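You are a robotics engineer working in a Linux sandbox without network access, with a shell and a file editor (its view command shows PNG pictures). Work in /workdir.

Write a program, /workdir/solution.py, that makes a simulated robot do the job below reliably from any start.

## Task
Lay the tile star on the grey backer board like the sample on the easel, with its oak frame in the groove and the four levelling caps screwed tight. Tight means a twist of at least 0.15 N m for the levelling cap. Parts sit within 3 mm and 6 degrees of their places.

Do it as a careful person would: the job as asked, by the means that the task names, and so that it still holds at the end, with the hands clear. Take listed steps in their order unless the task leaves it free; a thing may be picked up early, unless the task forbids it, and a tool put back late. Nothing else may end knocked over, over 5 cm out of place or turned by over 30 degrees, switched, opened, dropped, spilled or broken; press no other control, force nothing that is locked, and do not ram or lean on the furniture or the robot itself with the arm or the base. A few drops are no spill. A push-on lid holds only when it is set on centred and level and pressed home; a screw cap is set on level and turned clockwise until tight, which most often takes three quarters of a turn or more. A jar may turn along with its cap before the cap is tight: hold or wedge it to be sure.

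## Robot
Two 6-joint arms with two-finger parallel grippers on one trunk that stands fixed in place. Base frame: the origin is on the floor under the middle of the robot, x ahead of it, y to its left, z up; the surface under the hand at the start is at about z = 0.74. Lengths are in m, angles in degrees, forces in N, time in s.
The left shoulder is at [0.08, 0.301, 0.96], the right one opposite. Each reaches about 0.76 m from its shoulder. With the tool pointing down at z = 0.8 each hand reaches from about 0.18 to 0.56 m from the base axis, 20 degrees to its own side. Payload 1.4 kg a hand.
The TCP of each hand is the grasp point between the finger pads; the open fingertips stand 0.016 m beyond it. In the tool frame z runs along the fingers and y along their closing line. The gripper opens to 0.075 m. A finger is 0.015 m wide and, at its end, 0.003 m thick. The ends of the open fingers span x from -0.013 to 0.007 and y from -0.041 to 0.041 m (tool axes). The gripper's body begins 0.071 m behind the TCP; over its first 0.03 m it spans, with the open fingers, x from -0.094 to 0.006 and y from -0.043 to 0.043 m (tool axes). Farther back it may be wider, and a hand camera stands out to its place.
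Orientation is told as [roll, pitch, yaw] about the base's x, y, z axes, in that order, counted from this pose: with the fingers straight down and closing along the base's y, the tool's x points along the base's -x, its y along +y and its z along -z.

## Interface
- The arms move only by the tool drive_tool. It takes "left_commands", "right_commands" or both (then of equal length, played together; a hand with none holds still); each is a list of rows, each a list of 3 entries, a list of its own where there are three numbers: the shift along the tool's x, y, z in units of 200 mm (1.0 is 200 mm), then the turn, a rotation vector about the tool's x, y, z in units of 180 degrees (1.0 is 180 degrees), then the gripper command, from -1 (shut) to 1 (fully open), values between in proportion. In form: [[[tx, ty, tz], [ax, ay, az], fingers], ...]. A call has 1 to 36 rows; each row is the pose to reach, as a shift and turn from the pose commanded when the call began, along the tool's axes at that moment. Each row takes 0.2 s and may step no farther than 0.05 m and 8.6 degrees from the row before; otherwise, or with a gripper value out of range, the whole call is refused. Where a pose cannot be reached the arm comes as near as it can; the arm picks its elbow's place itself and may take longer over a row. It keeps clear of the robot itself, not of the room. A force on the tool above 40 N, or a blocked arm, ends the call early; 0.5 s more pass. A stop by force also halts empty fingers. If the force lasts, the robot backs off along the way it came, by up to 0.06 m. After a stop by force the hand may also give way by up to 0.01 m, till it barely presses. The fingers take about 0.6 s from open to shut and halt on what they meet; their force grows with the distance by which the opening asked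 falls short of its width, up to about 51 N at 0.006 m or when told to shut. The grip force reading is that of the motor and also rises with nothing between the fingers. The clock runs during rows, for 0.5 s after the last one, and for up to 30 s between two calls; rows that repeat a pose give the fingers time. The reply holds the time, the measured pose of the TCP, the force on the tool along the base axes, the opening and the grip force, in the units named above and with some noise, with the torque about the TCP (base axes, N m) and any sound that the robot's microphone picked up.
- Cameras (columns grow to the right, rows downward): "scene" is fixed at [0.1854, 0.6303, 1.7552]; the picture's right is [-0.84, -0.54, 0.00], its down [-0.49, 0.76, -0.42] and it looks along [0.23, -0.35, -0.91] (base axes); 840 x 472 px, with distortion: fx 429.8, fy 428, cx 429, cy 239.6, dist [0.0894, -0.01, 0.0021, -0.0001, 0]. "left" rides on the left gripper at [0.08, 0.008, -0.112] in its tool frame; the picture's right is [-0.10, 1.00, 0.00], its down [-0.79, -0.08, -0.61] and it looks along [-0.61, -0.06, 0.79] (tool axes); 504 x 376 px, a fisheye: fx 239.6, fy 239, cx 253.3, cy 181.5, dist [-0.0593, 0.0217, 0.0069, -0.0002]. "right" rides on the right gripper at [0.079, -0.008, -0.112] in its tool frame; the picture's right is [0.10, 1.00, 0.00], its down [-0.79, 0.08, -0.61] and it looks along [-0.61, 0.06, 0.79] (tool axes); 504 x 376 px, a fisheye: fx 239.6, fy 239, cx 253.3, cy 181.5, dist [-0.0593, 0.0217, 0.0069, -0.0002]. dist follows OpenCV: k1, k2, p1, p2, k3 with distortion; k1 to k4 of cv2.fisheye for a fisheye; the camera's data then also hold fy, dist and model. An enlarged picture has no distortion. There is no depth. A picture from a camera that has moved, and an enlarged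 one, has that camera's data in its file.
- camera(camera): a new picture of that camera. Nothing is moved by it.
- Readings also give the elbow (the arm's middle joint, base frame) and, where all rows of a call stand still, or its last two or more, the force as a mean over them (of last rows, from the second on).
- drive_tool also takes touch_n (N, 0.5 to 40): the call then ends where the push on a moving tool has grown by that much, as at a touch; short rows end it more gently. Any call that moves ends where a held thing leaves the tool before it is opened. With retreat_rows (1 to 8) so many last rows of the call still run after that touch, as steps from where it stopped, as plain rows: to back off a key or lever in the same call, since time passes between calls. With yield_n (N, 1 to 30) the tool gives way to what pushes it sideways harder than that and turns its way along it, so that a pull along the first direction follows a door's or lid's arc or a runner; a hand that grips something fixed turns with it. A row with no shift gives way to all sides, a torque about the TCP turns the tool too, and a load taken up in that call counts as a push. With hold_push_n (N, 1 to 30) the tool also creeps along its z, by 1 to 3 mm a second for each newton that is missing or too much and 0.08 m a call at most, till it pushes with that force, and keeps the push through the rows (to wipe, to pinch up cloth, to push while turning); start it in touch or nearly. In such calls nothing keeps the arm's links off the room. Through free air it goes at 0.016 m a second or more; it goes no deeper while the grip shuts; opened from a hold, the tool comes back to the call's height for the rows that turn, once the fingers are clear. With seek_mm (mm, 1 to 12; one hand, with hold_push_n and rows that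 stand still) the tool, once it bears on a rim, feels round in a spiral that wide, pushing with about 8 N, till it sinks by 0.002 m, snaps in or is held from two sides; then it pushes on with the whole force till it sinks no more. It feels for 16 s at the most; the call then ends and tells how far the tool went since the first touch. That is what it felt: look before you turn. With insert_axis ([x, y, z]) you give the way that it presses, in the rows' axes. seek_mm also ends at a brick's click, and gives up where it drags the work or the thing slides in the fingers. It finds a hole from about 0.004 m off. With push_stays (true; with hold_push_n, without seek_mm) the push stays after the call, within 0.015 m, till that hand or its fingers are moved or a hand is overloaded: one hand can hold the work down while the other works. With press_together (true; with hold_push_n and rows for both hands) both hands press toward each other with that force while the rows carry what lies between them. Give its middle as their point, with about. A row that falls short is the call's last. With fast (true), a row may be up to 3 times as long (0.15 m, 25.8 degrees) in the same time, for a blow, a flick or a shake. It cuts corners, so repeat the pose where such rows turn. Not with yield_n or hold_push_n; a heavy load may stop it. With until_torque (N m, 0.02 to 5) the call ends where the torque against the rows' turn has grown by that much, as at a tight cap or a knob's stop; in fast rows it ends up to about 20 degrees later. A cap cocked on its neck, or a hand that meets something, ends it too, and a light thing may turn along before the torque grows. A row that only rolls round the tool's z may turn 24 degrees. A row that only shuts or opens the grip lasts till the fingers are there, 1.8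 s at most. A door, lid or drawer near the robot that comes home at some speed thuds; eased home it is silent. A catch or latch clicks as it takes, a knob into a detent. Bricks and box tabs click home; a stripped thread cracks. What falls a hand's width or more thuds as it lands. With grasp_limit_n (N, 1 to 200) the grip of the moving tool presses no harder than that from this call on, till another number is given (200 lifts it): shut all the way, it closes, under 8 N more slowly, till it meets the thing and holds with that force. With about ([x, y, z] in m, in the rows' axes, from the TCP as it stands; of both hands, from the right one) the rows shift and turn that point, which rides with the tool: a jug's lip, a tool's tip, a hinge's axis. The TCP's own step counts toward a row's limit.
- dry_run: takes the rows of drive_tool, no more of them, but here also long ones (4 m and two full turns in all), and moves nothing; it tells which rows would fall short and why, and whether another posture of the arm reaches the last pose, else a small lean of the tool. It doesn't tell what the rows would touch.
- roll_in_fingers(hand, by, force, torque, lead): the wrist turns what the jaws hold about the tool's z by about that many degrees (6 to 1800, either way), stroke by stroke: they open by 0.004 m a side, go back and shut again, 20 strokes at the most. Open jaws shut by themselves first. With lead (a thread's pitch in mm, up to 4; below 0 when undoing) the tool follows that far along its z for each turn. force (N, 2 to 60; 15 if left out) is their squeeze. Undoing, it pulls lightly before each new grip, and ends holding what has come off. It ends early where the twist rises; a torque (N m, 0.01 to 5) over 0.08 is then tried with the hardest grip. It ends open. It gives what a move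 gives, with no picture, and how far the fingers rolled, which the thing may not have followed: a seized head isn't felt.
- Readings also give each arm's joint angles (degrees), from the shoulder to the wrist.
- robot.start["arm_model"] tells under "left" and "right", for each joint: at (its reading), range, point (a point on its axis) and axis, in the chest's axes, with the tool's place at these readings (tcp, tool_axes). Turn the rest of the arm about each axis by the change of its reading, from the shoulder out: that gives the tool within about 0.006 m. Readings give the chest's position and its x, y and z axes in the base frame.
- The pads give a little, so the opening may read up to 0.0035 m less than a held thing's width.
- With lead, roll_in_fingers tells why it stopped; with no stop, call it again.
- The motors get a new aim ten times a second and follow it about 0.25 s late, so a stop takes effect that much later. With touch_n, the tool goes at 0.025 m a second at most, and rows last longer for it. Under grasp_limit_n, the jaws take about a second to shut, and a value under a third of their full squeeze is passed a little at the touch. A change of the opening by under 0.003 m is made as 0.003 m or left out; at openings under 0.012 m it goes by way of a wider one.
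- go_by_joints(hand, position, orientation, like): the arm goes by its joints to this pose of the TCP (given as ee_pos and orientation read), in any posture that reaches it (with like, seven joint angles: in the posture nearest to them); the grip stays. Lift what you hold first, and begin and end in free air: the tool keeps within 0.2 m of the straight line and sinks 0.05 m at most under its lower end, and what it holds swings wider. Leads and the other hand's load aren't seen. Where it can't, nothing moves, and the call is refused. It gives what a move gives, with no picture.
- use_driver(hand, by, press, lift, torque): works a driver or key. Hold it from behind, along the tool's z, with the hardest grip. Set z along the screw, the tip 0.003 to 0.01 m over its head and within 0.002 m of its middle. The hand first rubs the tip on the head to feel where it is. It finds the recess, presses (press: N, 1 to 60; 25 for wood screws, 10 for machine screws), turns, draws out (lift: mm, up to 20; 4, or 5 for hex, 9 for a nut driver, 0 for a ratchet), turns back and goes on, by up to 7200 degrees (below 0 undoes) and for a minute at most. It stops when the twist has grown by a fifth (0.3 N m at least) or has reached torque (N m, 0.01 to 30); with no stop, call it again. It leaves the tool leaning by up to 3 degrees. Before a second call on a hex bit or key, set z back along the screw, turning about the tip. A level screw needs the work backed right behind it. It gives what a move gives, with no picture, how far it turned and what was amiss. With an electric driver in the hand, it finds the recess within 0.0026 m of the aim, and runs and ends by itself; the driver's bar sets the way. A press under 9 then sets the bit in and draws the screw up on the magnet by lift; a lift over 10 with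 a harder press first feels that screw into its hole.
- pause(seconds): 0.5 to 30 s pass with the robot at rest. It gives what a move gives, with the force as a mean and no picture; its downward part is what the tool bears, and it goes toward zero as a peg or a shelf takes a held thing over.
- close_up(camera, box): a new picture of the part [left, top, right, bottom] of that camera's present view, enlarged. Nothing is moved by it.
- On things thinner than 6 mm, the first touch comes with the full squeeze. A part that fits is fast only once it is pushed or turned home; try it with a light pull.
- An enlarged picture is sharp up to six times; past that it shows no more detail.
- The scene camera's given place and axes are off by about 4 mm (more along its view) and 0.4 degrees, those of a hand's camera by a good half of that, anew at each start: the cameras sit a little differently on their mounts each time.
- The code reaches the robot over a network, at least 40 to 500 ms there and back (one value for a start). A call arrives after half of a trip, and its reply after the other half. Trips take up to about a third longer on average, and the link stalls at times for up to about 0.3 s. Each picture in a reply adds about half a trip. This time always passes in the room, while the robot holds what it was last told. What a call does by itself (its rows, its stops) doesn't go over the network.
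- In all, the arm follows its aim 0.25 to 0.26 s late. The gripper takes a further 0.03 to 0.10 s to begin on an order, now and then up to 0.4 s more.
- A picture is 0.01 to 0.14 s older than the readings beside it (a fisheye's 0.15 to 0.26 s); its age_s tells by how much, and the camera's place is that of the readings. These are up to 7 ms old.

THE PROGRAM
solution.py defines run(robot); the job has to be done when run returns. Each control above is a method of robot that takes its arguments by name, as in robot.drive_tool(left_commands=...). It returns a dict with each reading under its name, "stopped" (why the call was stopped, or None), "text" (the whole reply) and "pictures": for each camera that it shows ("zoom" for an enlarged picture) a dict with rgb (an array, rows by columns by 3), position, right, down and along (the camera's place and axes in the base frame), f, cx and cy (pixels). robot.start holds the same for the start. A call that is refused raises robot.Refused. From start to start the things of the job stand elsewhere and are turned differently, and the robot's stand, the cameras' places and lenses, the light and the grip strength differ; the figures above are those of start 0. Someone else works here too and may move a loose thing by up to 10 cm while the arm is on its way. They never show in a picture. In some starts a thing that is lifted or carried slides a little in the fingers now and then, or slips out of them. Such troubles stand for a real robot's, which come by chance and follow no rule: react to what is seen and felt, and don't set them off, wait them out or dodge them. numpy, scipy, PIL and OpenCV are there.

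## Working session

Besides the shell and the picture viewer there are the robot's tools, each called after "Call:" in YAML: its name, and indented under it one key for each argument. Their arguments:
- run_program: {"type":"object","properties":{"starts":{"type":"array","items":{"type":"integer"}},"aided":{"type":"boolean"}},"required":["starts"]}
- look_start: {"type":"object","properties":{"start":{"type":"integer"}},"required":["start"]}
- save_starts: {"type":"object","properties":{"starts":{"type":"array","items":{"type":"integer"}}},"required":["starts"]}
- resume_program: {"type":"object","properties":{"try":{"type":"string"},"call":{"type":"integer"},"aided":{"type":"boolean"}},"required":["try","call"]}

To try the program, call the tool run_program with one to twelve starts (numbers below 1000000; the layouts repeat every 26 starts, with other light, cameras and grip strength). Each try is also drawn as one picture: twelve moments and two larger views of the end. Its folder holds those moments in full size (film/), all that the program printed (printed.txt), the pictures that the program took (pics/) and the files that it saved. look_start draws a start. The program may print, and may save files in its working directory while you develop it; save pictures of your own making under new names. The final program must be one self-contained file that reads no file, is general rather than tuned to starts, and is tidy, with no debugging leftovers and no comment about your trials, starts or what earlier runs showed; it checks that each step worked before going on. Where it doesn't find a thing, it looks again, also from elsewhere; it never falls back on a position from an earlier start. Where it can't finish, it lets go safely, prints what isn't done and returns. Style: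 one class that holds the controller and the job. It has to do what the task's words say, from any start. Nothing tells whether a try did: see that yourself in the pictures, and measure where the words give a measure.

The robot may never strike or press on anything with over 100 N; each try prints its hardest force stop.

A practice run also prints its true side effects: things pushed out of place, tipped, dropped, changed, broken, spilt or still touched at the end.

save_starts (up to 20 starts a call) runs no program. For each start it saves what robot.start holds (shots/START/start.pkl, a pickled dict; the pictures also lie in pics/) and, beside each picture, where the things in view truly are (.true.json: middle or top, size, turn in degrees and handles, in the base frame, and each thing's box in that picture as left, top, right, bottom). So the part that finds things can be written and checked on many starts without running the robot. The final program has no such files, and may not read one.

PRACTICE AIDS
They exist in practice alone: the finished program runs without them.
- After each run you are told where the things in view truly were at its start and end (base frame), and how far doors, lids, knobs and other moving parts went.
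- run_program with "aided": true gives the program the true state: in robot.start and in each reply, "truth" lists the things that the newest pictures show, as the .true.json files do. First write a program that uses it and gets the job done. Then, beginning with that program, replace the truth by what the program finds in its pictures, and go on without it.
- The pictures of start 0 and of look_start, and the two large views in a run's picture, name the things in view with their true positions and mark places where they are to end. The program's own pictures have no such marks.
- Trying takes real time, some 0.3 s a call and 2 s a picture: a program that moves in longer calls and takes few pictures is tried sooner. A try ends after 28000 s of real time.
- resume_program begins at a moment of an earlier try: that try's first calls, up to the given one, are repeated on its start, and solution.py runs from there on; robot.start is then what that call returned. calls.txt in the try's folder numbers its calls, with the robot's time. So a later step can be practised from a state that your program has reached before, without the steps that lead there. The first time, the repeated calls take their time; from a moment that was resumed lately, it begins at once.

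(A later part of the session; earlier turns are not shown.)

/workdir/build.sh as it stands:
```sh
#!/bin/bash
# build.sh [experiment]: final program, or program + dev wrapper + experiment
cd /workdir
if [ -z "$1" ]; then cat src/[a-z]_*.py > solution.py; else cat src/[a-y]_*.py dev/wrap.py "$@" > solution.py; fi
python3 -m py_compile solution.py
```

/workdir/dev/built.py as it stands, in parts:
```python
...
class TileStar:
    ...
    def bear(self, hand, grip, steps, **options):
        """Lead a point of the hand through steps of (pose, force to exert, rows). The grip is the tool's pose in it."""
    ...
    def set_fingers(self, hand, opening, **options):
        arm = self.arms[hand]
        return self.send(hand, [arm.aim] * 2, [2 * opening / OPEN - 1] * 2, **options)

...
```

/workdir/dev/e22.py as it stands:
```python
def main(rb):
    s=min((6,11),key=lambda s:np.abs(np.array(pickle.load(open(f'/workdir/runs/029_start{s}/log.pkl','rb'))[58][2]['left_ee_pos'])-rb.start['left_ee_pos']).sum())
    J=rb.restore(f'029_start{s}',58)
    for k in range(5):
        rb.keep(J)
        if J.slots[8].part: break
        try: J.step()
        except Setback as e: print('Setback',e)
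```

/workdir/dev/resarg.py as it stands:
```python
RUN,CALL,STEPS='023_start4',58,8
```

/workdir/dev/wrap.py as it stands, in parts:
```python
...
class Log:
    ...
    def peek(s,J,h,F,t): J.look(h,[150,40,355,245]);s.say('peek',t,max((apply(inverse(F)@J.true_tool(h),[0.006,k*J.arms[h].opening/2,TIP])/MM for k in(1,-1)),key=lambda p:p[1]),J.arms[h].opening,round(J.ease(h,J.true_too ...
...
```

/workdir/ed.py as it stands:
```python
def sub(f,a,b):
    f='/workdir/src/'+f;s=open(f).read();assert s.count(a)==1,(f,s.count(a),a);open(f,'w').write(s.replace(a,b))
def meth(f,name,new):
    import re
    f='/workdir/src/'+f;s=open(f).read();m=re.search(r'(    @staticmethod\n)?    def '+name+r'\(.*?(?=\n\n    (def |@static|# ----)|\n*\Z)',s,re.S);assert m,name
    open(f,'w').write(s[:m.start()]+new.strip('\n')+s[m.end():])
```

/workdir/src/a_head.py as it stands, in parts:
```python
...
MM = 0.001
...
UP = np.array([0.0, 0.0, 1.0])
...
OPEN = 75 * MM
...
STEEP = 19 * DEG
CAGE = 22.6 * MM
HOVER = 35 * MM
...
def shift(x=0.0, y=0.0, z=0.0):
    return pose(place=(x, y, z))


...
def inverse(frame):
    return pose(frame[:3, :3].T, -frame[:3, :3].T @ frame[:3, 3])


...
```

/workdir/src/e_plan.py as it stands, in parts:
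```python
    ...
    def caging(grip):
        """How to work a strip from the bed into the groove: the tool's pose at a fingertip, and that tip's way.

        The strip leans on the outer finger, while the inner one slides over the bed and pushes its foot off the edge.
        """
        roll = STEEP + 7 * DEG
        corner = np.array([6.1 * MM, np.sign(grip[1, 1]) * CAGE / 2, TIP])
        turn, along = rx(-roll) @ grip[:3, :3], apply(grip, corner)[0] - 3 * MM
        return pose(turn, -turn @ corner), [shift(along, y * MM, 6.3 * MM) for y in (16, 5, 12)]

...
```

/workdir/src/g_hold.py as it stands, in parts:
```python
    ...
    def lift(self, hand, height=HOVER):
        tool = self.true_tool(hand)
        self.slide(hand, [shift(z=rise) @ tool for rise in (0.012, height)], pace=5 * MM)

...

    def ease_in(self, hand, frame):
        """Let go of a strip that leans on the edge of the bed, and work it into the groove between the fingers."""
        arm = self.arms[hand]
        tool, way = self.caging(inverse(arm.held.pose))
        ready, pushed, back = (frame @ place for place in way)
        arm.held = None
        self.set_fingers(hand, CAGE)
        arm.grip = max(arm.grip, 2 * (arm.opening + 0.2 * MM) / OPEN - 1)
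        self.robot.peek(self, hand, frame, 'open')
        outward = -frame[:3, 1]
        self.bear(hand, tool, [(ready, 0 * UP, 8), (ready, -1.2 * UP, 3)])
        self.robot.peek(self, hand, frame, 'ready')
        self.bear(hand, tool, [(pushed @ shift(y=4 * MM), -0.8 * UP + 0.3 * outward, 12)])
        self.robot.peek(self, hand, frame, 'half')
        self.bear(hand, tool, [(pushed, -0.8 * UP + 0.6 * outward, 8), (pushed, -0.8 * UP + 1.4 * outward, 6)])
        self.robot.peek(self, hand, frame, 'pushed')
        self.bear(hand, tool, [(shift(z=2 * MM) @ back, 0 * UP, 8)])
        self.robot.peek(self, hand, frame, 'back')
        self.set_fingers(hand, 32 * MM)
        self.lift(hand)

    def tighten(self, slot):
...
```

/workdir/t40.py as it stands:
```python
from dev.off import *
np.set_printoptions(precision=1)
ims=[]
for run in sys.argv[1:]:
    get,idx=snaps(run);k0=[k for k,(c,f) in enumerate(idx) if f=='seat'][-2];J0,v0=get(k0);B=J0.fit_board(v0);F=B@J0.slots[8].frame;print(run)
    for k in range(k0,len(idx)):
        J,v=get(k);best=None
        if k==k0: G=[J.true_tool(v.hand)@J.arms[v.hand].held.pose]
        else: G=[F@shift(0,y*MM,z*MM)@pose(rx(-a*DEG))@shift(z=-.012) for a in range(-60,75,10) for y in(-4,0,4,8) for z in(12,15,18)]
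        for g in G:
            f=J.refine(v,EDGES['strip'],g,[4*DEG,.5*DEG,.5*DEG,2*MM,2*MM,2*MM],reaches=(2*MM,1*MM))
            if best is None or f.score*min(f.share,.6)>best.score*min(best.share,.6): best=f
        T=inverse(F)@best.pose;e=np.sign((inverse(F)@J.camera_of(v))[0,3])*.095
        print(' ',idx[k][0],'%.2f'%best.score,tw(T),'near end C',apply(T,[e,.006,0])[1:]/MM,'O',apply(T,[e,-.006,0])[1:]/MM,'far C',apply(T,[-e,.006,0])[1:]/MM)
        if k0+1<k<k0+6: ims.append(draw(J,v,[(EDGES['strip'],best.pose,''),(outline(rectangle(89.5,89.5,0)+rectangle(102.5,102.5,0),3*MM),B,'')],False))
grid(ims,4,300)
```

```bash
cd /workdir && for r in $(ls runs | tail -2); do grep -v -E "seen|down|board|held" runs/$r/say.txt | cut -c1-200;  done; OMP_NUM_THREADS=1 python3 t40.py $(ls runs | tail -2)
```

```text
64 SEAT strip 0 left 36 19 4.7
69 miss [ 0.4  1.9 -0.3  0.3 -0.1 -0.1]
72 peek open [47.26 19.03 17.05] 0.0228 9
74 peek ready [45.85 15.46  7.74] 0.0228 34
76 peek half [46.37 10.93  7.75] 0.0228 28
78 peek pushed [47.05  4.14  9.92] 0.0228 23
80 peek back [45.35  6.73 11.8 ] 0.0228 30
83 END s0:0.48/0.8/9.9[ 1.2 -8.2 -4.2 -0.2 -0.1  0.3]
64 SEAT strip 0 right 42 19 4.5
69 miss [-0.2  1.2 -0.3  0.2  0.2 -0. ]
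72 peek open [-26.9   20.31  17.28] 0.0228 11
74 peek ready [-26.28  16.14   7.67] 0.0228 33
76 peek half [-27.22   9.43   7.27] 0.0228 27
78 peek pushed [-27.8    4.87   7.46] 0.0228 22
80 peek back [-27.54   9.49   7.91] 0.0228 29
83 END s0:0.78/0.9/2.5[-1.8 -1.1 -0.7 -0.5  0.2 -0.1]
031_start6
  67 0.88 [ -2.7   4.9  36.9 -17.9  -0.5  -0.2] near end C [10.4 35.9] O [-1.  39.6] far C [10.9 34.2]
  72 0.77 [-4.8  2.8  4.6 -5.1  0.5  0.4] near end C [9.4 3.2] O [-2.5  4.3] far C [8.1 4.9]
  74 0.71 [-4.6  6.2  4.1  1.4  0.4  1.3] near end C [14.3  3.7] O [2.3 3.4] far C [10.2  4.8]
  76 0.73 [-4.2  4.   3.5  7.7  0.4  0.5] near end C [10.8  3.8] O [-1.   2.2] far C [9.  4.9]
  78 0.72 [-0.6  0.4  2.4 24.6 -0.1  0.3] near end C [6.3 5.1] O [-4.6  0.1] far C [5.4 4.7]
  80 0.71 [-3.1  1.5  3.1 20.4  0.   0.1] near end C [7.2 5.2] O [-4.   1.1] far C [7.  5.2]
  83 0.87 [-4.6  6.   5.2 70.5  0.5 -0.4] near end C [8.  9.8] O [ 4.  -1.5] far C [ 8.1 11.9]
032_start11
  67 0.89 [ -6.    4.2  35.8 -19.9   0.5   0.4] near end C [ 9.2 34.7] O [-2.1 38.7] far C [10.4 32.8]
  72 0.73 [-2.6  5.1  5.7 -5.2  0.  -0.2] near end C [11.5  5.2] O [-0.5  6.3] far C [10.7  5.2]
  74 0.74 [-3.2  7.4  5.2 -2.   0.1 -1.4] near end C [15.7  5.1] O [3.7 5.5] far C [11.   4.9]
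  76 0.72 [-2.9  2.7  3.4  6.5  0.4 -0.4] near end C [9.3 4.8] O [-2.7  3.4] far C [8.  3.3]
  78 0.76 [-7.6 -1.3  1.  -2.5  0.5 -0.3] near end C [5.2 1.6] O [-6.8  2.2] far C [ 4.2 -0.1]
  80 0.74 [-2.1 -0.9 -0.4  0.1 -0.2 -0.1] near end C [ 5.3 -0.8] O [-6.7 -0.8] far C [ 4.9 -0. ]
  83 0.74 [-2.1 -0.9 -0.1 -0.4 -0.2 -0.1] near end C [ 5.3 -0.5] O [-6.7 -0.4] far C [4.8 0.2]
```

```bash
cd /workdir && python3 - <<'E'
from ed import *
sub('e_plan.py',"for y in (16, 5, 12)]","for y in (13.5, 5.5, 12)]")
sub('a_head.py',"CAGE = 22.6 * MM","CAGE = 21.7 * MM")
meth('g_hold.py','ease_in','''
    def ease_in(self, hand, frame):
        """Let go of a strip that leans on the edge of the bed, and work it into the groove between the fingers.

        Fingers that stand wider than they are told would close on the strip as soon as both touch it.
        """
        arm = self.arms[hand]
        tool, way = self.caging(inverse(arm.held.pose))
        ready, pushed, back = (frame @ place for place in way)
        arm.held = None
        self.set_fingers(hand, CAGE)
        arm.grip = max(arm.grip, 2 * (arm.opening + 0.2 * MM) / OPEN - 1)
        outward = -frame[:3, 1]
        self.bear(hand, tool, [(ready, 0 * UP, 8), (ready, -1.6 * UP, 4), (ready, 0.7 * outward - 1.5 * UP, 3),
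                               (pushed, outward - 1.5 * UP, 16), (pushed, 1.8 * outward - 1.7 * UP, 6)])
        self.robot.peek(self, hand, frame, 'pushed')
        self.bear(hand, tool, [(shift(z=2 * MM) @ back, 0 * UP, 8)])
        self.robot.peek(self, hand, frame, 'back')
        self.set_fingers(hand, 32 * MM)
        self.lift(hand)
''')
E
./build.sh dev/e22.py
```

```text
(no output)
```

Call:
resume_program:
  try: "029_start6"
  call: 58

```text
start 6: the program ran to its end; ended at 144 s after 21 calls; force stops 0; side effects: none; picture: runs/033_start6/film.png
truly, at the start (base frame, m): blue and white tile middle [0.399, 0.101, 0.745], turned -67.0 degrees; green and white tile middle [0.677, -0.318, 0.745], turned 90.0 degrees; oak frame strip middle [0.589, 0.252, 0.752], turned -96.0 degrees; blue and white tile middle [0.48, 0.445, 0.745], turned -53.0 degrees; green and white tile middle [0.43, -0.2, 0.745], turned -173.0 degrees; oak frame strip middle [0.589, -0.23, 0.752], turned -85.0 degrees; blue and white tile middle [0.598, 0.464, 0.745], turned 175.0 degrees; green and white tile middle [0.565, -0.489, 0.745], turned 55.0 degrees; oak frame strip middle [0.753, 0.26, 0.752], turned 105.0 degrees; blue and white tile middle [0.393, 0.234, 0.745], turned -133.0 degrees; green and white tile middle [0.51, -0.315, 0.745], turned 13.0 degrees; oak frame strip middle [0.712, -0.116, 0.752], turned -95.0 degrees; levelling cap middle [0.515, 0.268, 0.751], turned -56.0 degrees; levelling cap middle [0.557, -0.404, 0.751], turned 49.0 degrees; levelling cap middle [0.393, 0.356, 0.751], turned 122.0 degrees; levelling cap middle [0.404, -0.299, 0.751], turned 148.0 degrees
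truly, at the end (base frame, m): blue and white tile middle [0.399, 0.101, 0.745], turned -67.0 degrees; green and white tile middle [0.677, -0.318, 0.745], turned 90.0 degrees; oak frame strip middle [0.661, 0.014, 0.763], turned 90.0 degrees; blue and white tile middle [0.48, 0.445, 0.745], turned -53.0 degrees; green and white tile middle [0.43, -0.2, 0.745], turned -173.0 degrees; oak frame strip middle [0.589, -0.23, 0.752], turned -85.0 degrees; blue and white tile middle [0.598, 0.464, 0.745], turned 175.0 degrees; green and white tile middle [0.565, -0.489, 0.745], turned 55.0 degrees; oak frame strip middle [0.753, 0.26, 0.752], turned 105.0 degrees; blue and white tile middle [0.393, 0.234, 0.745], turned -133.0 degrees; green and white tile middle [0.51, -0.315, 0.745], turned 13.0 degrees; oak frame strip middle [0.712, -0.116, 0.752], turned -95.0 degrees; levelling cap middle [0.515, 0.268, 0.751], turned -56.0 degrees; levelling cap middle [0.557, -0.404, 0.751], turned 49.0 degrees; levelling cap middle [0.393, 0.356, 0.751], turned 122.0 degrees; levelling cap middle [0.404, -0.299, 0.751], turned 148.0 degrees
```

```bash
cd /workdir && for r in $(ls runs | tail -1); do grep -v -E "seen|down|board|held" runs/$r/say.txt | cut -c1-200;  done; OMP_NUM_THREADS=1 python3 t40.py $(ls runs | tail -1)
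```

```text
64 SEAT strip 0 left 36 19 4.8
69 miss [ 1.1  0.4 -1.   0.4 -0.3  0.4]
74 peek pushed [49.09  4.69  7.49] 0.0218 23
76 peek back [45.54 10.59  9.05] 0.0218 29
79 END s0:0.90/0.8/5.3[-4.8 -1.  -1.9 -0.3 -0.1 -0.1]
033_start6
  67 0.87 [ -2.1   5.1  37.9 -17.6  -0.3  -0.2] near end C [10.5 36.7] O [-0.9 40.4] far C [11.2 35.5]
  74 0.74 [-6.6 -3.  -2.7 -0.4  0.5  0.3] near end C [ 3.4 -3.5] O [-8.6 -3.4] far C [ 2.6 -2. ]
  76 0.68 [-9.7 -0.3 -0.6 -0.2  0.6 -0.2] near end C [ 5.5 -1.6] O [-6.5 -1.5] far C [6.  0.3]
  79 0.89 [-7.2 -1.1 -2.9 -0.2  0.9 -0.2] near end C [ 4.6 -4.4] O [-7.4 -4.4] far C [ 5.2 -1.5]
```

```bash
cd /workdir && ls && cat build.sh rb.sh rs.sh && wc -l src/*.py && cat src/a_head.py src/b_shapes.py
```

```text
__pycache__
ba0.py
ba1.py
ba2.py
ba3.py
ba4.py
build.sh
dev
ed.py
fing.py
g0.py
g1.py
hy.py
kin0.py
lay.py
lg.py
mp.py
ortho.py
pics
q1.py
rb.sh
rs.sh
runs
sheet.py
shots
solution.py
sp.py
src
start0
sv.py
t1.py
t10.py
t11.py
t12.py
t13.py
t13a.py
t13b.py
t14.py
t15.py
t16.py
t17.py
t18.py
t19.py
t2.py
t20.py
t21.py
t22.py
t23.py
t24.py
t25.py
t26.py
t27.py
t28.py
t29.py
t3.py
t30.py
t31.py
t4.py
t40.py
t5.py
t6.py
t7.py
t8.py
t9.py
tr.py
v
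#!/bin/bash
# build.sh [experiment]: final program, or program + dev wrapper + experiment
cd /workdir
if [ -z "$1" ]; then cat src/[a-z]_*.py > solution.py; else cat src/[a-y]_*.py dev/wrap.py "$@" > solution.py; fi
python3 -m py_compile solution.py
#!/bin/bash
# rb.sh run call [steps]: build a resume program
cd /workdir; echo "RUN,CALL,STEPS='$1',$2,${3:-0}" > dev/resarg.py; ./build.sh dev/resarg.py dev/res.py; python3 -c "
import pickle;print(sorted(pickle.load(open('runs/$1/keep.pkl','rb'))))"
#!/bin/bash
# rs.sh run [from]: short digest of say.txt
grep -v -E "^[0-9]+ (seen|down|held|board) " /workdir/runs/$1/say.txt | awk -v f=${2:-0} '$1>=f' | sed -E 's/ [bgsc][0-3]:[0-9.]+\/[0-9.]+\/[0-9.]+( |$)/ /g; s/ [bgsc][0-3]:[0-9.]+\/[0-9.]+\/[0-9.]+( |$)/ /g' | cut -c1-330 | awk '/SEAT|CLEAR|STAGE|DRAG|INSPECT|!!|STOP|SOUND/{printf "\n%s",$0;next}{$1="";printf " |%s",$0}'; echo
  213 src/a_head.py
  133 src/b_shapes.py
  490 src/c_see.py
  151 src/d_move.py
  355 src/e_plan.py
   78 src/f_start.py
  217 src/g_hold.py
  128 src/h_job.py
    4 src/z_run.py
 1769 total
"""Lay the tile star on the backer board, frame it and screw on the levelling caps.

Lengths are in metres and angles in radians. Poses are 4 x 4 matrices in the base frame.
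A part's own frame has its origin under its middle; the board's lies on top of its bed.
"""
from itertools import product
from types import SimpleNamespace

import cv2
import numpy as np
from scipy.spatial.transform import Rotation

MM = 0.001
DEG = np.pi / 180
UP = np.array([0.0, 0.0, 1.0])

# The arms and their cameras.
SIDE = {"left": 1, "right": -1}
DOWN = np.diag([-1.0, 1.0, -1.0])
UPPER_ARM = 0.264
FOREARM = np.array([0.245, 0.0, 0.06])
WRIST = 0.074
HAND = np.array([-0.044, 0.0, -0.1663])
JOINT_LOW = np.array([-148, -88, 2, -88, -88, -118]) * DEG
JOINT_HIGH = np.array([148, 118, 175, 88, 88, 118]) * DEG
OPEN = 75 * MM
TIP = 15.5 * MM
WIDE_VIEW = [100, 0, 405, 250]
FINGER_VIEW = [170, 100, 336, 266]
NEAR_VIEW = [130, 20, 375, 265]

# The board and the parts.
TABLE = 0.74
BED_HEIGHT = 16.5 * MM
PITCH = 61 * MM
THREAD = 4 * MM
THREAD_TURN = 4 * 2 * np.pi
TIGHT = 0.45
SAMPLE_HEIGHT = 0.157
SAMPLE_TILT = 60 * DEG
TILES = ("blue", "green")
NAME = {"blue": "blue tile", "green": "green tile", "strip": "frame strip", "cap": "levelling cap"}
SIZE = {
    "blue": np.array([56, 56, 10]) * MM,
    "green": np.array([56, 56, 10]) * MM,
    "strip": np.array([191, 12, 24]) * MM,
    "cap": np.array([33, 33, 22]) * MM,
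}
SYMMETRY = {"blue": 1, "green": 1, "strip": 2, "cap": 16}
WEIGHT = {"blue": 0.75, "green": 0.75, "strip": 0.35, "cap": 0.1}
GRIP_HEIGHT = {"blue": 3 * MM, "green": 3 * MM, "strip": 17 * MM, "cap": 10.5 * MM}
OPENING = {"blue": OPEN, "green": OPEN, "strip": 34 * MM, "cap": 50 * MM}
HELD_OPENING = {"blue": 55 * MM, "green": 55 * MM, "strip": 11 * MM, "cap": 24 * MM}
RELEASE = {"blue": 59.5 * MM, "green": 59.5 * MM, "strip": 22 * MM, "cap": 36 * MM}
STRIP_TILTS = (5 * DEG, 8 * DEG)
STEEP = 19 * DEG
CAGE = 21.7 * MM
HOVER = 35 * MM
GOOD_FIT = {"blue": 0.75, "green": 0.75, "strip": 0.6, "cap": 0.55}


def rx(angle):
    c, s = np.cos(angle), np.sin(angle)
    return np.array([[1, 0, 0], [0, c, -s], [0, s, c]])


def ry(angle):
    c, s = np.cos(angle), np.sin(angle)
    return np.array([[c, 0, s], [0, 1, 0], [-s, 0, c]])


def rz(angle):
    c, s = np.cos(angle), np.sin(angle)
    return np.array([[c, -s, 0], [s, c, 0], [0, 0, 1]])


def pose(turn=np.eye(3), place=(0, 0, 0)):
    result = np.eye(4)
    result[:3, :3], result[:3, 3] = turn, place
    return result


def shift(x=0.0, y=0.0, z=0.0):
    return pose(place=(x, y, z))


def turned(turn, pivot):
    """A turn about a point."""
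    return pose(turn, pivot - turn @ pivot)


def flat(place, z, yaw):
    """A level pose."""
    return pose(rz(yaw), (place[0], place[1], z))


def inverse(frame):
    return pose(frame[:3, :3].T, -frame[:3, :3].T @ frame[:3, 3])


def apply(frame, points):
    return np.asarray(points) @ frame[:3, :3].T + frame[:3, 3]


def yaw_of(frame):
    return np.arctan2(frame[1, 0], frame[0, 0])


def from_twist(twist):
    """The pose of a rotation vector and a shift."""
    return pose(cv2.Rodrigues(np.asarray(twist[:3], float))[0], twist[3:])


def to_twist(frame):
    return np.r_[Rotation.from_matrix(frame[:3, :3]).as_rotvec(), frame[:3, 3]]


def unit(vectors):
    return vectors / (np.linalg.norm(vectors, axis=-1, keepdims=True) + 1e-12)


def arm_chain(hand, q):
    """The joints' points and axes, and the tool's pose, at the joint angles q."""
    base = np.array([0.06, 0.3 * SIDE[hand], 0.96])
    swing = rz(q[0])
    shoulder = base + swing[:, 0] * 0.02
    elbow = shoulder + swing @ ry(q[1])[:, 2] * UPPER_ARM
    wrist = elbow + swing @ ry(q[1] + q[2] - np.pi / 2) @ FOREARM
    pitched = swing @ ry(q[1] + q[2] + q[3] - np.pi)
    centre = wrist - pitched[:, 2] * WRIST
    spun = pitched @ rx(q[4]) @ rz(q[5])
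    points = np.array([base, shoulder, elbow, wrist, centre, centre])
    axes = np.array([UP, swing[:, 1], swing[:, 1], swing[:, 1], pitched[:, 0], spun[:, 2]])
    return points, axes, pose(spun @ DOWN, centre + spun @ HAND)


def arm_joints(hand, tool):
    """The joint angles for a tool pose; beyond reach, those of the stretched arm. Also the reach to spare."""
    spun = tool[:3, :3] @ DOWN
    centre = tool[:3, 3] - spun @ HAND - [0.06, 0.3 * SIDE[hand], 0.96]
    swing = np.arctan2(centre[1], centre[0])
    spun = rz(-swing) @ spun
    roll, pitch = -np.arcsin(np.clip(spun[1, 2], -1, 1)), np.arctan2(spun[0, 2], spun[2, 2])
    rest = rx(-roll) @ ry(-pitch) @ spun
    out = np.hypot(centre[0], centre[1]) - 0.02 + WRIST * np.sin(pitch)
    up = centre[2] + WRIST * np.cos(pitch)
    fore, span = np.hypot(FOREARM[0], FOREARM[2]), np.hypot(out, up)
    bend = np.arccos(np.clip((span**2 - UPPER_ARM**2 - fore**2) / (2 * UPPER_ARM * fore), -1, 1))
    lift = np.arctan2(out, up) - np.arctan2(fore * np.sin(bend), UPPER_ARM + fore * np.cos(bend))
    elbow = bend + np.arctan2(FOREARM[2], FOREARM[0])
    q = [swing, lift, elbow, pitch + np.pi - lift - elbow, roll, np.arctan2(rest[1, 0], rest[0, 0])]
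    return np.array(q), UPPER_ARM + fore - span


def outline(lines, spacing, fewest=1):
    """Points along edges. A line is (start, end, normal, normal), with the normals of its two faces."""
    rows = []
    for start, end, first, second in lines:
        start, end = np.array(start) * MM, np.array(end) * MM
        count = max(fewest, round(np.linalg.norm(end - start) / spacing))
        for part in (np.arange(count) + 0.5) / count:
            rows.append([start + (end - start) * part, unit(end - start), first, second])
    return np.array(rows, float)


def rectangle(x, y, z, foot=False):
    """The edges of a level rectangle with the half sides x and y (mm): a box's top, or its foot."""
    corners = [(x, -y, z), (x, y, z), (-x, y, z), (-x, -y, z)]
    normals = [rz(k * np.pi / 2)[:, 0] for k in range(4)]
    return [(corners[k], corners[(k + 1) % 4], normals[k], normals[k] if foot else UP) for k in range(4)]


def circle(radius, z, count, foot=False):
    lines = []
    for angle in np.arange(count) * 2 * np.pi / count:
        out, along = rz(angle)[:, 0], rz(angle)[:, 1]
        point = out * radius + UP * z
        lines.append((point - along, point + along, out, out if foot else UP))
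    return lines


def fingertip_lines():
    """The outlines of the open fingertips as the hand's camera sees them."""
    corners = np.array([(6.1, 47.3, -20), (6.1, 43.4, -2), (6.1, 40.4, 15.5), (6.1, 37.5, 15.5), (-5, 37.5, 15.5),
                        (-18.5, 37.5, 0), (-28.4, 37.5, -16)])
    return [(start * [1, side, 1], end * [1, side, 1], -UP, -UP)
            for side in (1, -1) for start, end in zip(corners, corners[1:])]


def strip_lines(x=95.4, y=5.9, z=24):
    uprights = [((a * x, b * y, 0), (a * x, b * y, z), (a, 0, 0), (0, b, 0)) for a, b in product((1, -1), repeat=2)]
    return rectangle(x, y, z) + rectangle(x, y, 0, foot=True) + uprights


def sample_lines():
    """The edges of the finished star."""
    lines = rectangle(125, 125, 0) + rectangle(102, 102, 19) + rectangle(90, 90, 19)
    pattern = [((38, 25.5, 10), (89, 0, 10)), ((38, -25.5, 10), (89, 0, 10)), ((33, 89, 10), (89, 33, 10))]
    return lines + [(rz(k * np.pi / 2) @ start, rz(k * np.pi / 2) @ end, UP, UP)
                    for k in range(4) for start, end in pattern] * 2


EDGES = {
    "fingers": outline(fingertip_lines(), 2 * MM),
    "sample": outline(sample_lines(), 12 * MM),
    "board": outline(
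        rectangle(28, 28, 10) * 2 + rectangle(89.5, 89.5, 0) + rectangle(102.5, 102.5, 0) + rectangle(125, 125, 0),
        10 * MM),
    "blue": outline(rectangle(28, 28, 10) + [((-28, s, 10), (28, 0, 10), UP, UP) for s in (-28, 28)], 5 * MM),
    "green": outline(rectangle(28, 28, 10) + [((-28, 28, 10), (28, -28, 10), UP, UP)], 5 * MM),
    "strip": outline(strip_lines(), 6 * MM, 6),
    "cap": outline(circle(12.5, 22, 28) + circle(3.25, 22, 10) + circle(16.3, 0.5, 28, foot=True), 4 * MM),
}


def block(frame, low, high):
    """A solid box between two corners given in a frame, as (pose of its middle, half sides)."""
    low, high = np.array(low, float), np.array(high, float)
    return frame @ shift(*(low + high) / 2), (high - low) / 2


def part_block(kind, frame):
    size = SIZE[kind]
    return block(frame, size * [-0.5, -0.5, 0], size * [0.5, 0.5, 1])


def hidden(points, eye, blocks):
    """Which points lie behind one of the blocks, seen from the eye."""
    result = np.zeros(len(points), bool)
    for frame, half in blocks:
        into = inverse(frame)
        start = apply(into, points)
        ray = apply(into, eye) - start + 1e-9
        first, second = (-half - start) / ray, (half - start) / ray
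        enter, leave = np.minimum(first, second).max(1), np.maximum(first, second).min(1)
        result |= (leave > np.maximum(enter, 0.02)) & (enter < 1)
    return result


def gaps(points, blocks):
    """How far each point lies outside the nearest of the blocks."""
    if not len(blocks) or not len(points):
        return np.ones(len(points))
    frames, halves = np.array([frame for frame, _ in blocks]), np.array([half for _, half in blocks])
    out = np.abs((points - frames[:, None, :3, 3]) @ frames[:, :3, :3]) - halves[:, None]
    return (np.linalg.norm(np.maximum(out, 0), axis=2) + np.minimum(out.max(2), 0)).min(0)


def shell(low, high, spacing):
    """Points on the faces of a box."""
    axes = [np.linspace(a, b, int((b - a) / spacing) + 2) for a, b in zip(low, high)]
    points = np.array(list(product(*axes)))
    return points[np.any((points == low) | (points == high), axis=1)]


# Sections of a finger: the tool's z, the x of its sloping back, and its thickness.
FINGER = np.array([(-75, -94, 28), (-62, -94, 28), (-40, -58, 18), (-20, -33, 10), (0, -19, 5.7), (TIP / MM, -5, 3)]) * MM


def finger_hulls(opening):
    """The corners of the convex pieces that make up the fingers, in the tool's frame."""
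    return np.array([[(x, side * (opening / 2 + y), z) for z, back, thick in FINGER[k:k + 2]
                      for x in (6.5 * MM, back) for y in (0, thick)]
                     for side, k in product((1, -1), range(len(FINGER) - 1))])


def finger_points():
    """Points on both shut fingers, and the side to which each opens."""
    rows = []
    for z in TIP - np.r_[0:24:4, 24:80:9] * MM:
        back, thick = (np.interp(z, FINGER[:, 0], FINGER[:, k]) for k in (1, 2))
        rows += [(x, side * y, z, side) for x in np.linspace(back, 6.2 * MM, 4 + int(-back / 0.012))
                 for y in (0, thick) for side in (1, -1)]
    return np.array(rows)


FINGER_POINTS = finger_points()
PALM_POINTS = shell((-0.094, -0.046, -0.13), (0.008, 0.046, -0.064), 0.018)
CAMERA_POINTS = shell((-0.021, -0.021, -0.04), (0.021, 0.021, 0.002), 0.012)
PART_POINTS = {kind: shell(size * [-0.5, -0.5, 0], size * [0.5, 0.5, 1], 0.011) for kind, size in SIZE.items()}
PART_POINTS["cap"] = np.array([point for point, *_ in circle(16.5, 0, 12) + circle(12.5, 22, 12)]) * MM
FOOTPRINT = {kind: points[points[:, 2] == 0] for kind, points in PART_POINTS.items()}
SLOT = {
    "blue": shift(PITCH),
    "green": shift(PITCH, PITCH),
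    "strip": shift(96 * MM, 6.25 * MM, -5 * MM) @ pose(rz(np.pi / 2)),
    "cap": shift(PITCH / 2, PITCH / 2, 10 * MM),
}


def gravity_torques(points, axes, tool):
    """A rough measure of the load on each joint, in N m."""
    centres = np.array([(points[1] + points[2]) / 2, (points[2] + points[3]) / 2, (points[3] + points[4]) / 2,
                        points[4], apply(tool, [-0.04, 0, -0.09])])
    weights = -9.81 * np.array([1.5, 1.0, 0.45, 0.4, 0.6])
    arms = centres[None] - points[:, None]
    moments = (arms[..., 1] * axes[:, :1] - arms[..., 0] * axes[:, 1:2]) * weights
    return (moments * (np.arange(1, 6) >= np.arange(6)[:, None])).sum(1)


# What calibration finds for each arm: joint offsets, the camera mount's twist, sag under load,
# play in the base joint and the shift of the arm's base.
OFFSET, MOUNT, SAG, PLAY, BASE = slice(0, 6), slice(6, 12), slice(12, 18), 18, slice(19, 22)
ERROR_USUAL = np.r_[np.array([0, -1.8, 1.7, 1, 0, 0]) * DEG, np.zeros(6),
                    np.array([0, 0.11, -0.18, 0.89, 1.8, 0]) * DEG, 0.14 * DEG, np.array([8, 0, 0]) * MM]
ERROR_SPREAD = np.r_[np.array([0.5, 0.8, 0.8, 3, 2, 3]) * DEG, [0.3 * DEG] * 3, [3 * MM] * 3,
                     np.array([0.01, 0.04, 0.08, 0.15, 0.3, 0.1]) * DEG, 0.03 * DEG, np.array([12, 4, 8]) * MM]
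STIFFNESS = np.array([80, 80, 80, 20, 10, 10])
FRICTION = np.array([0.16, 0.34, 0.17, 0.2, 0.23, 0.22]) * DEG

# Views of the table: bearing (degrees, outward), radius, height and lean (degrees) of the tool.
SURVEY = [(-25, 0.31, 0.97, -2), (-18, 0.48, 0.93, 22), (10, 0.48, 0.93, 22), (38, 0.48, 0.93, 22), (25, 0.31, 0.97, -2)]


class Setback(Exception):
    """A step did not work and has to be planned anew."""


class Unfinished(Exception):
    """The job cannot go on."""


class TileStar:
    """Sees, plans and moves, and with that lays the tile star."""

    def __init__(self, robot):
        self.robot = robot
        self.arms = {}
        for hand in SIDE:
            tool = self.tool_reading(robot.start, hand)
            self.arms[hand] = SimpleNamespace(
                mount=inverse(tool) @ self.camera_reading(robot.start["pictures"][hand]),
                error=ERROR_USUAL.copy(), usual=ERROR_USUAL.copy(), spread=ERROR_SPREAD.copy(),
                q=arm_joints(hand, tool)[0], aim=tool, in_sync=False, play=0.0,
                opening=OPEN, grip=1.0, held=None, parked=False)
        self.sightings = []
        self.board = None
        self.easel = None
        self.parts = []
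        self.extent = None
        self.doubts = []
        self.inspected = False
        self.suspect = False
        self.slots = [SimpleNamespace(kind=kind, quarter=quarter, frame=pose(rz(quarter * np.pi / 2)) @ frame,
                                      part=None, early=False, turned=0.0, tight=False)
                      for kind, frame in SLOT.items() for quarter in range(4)]
```

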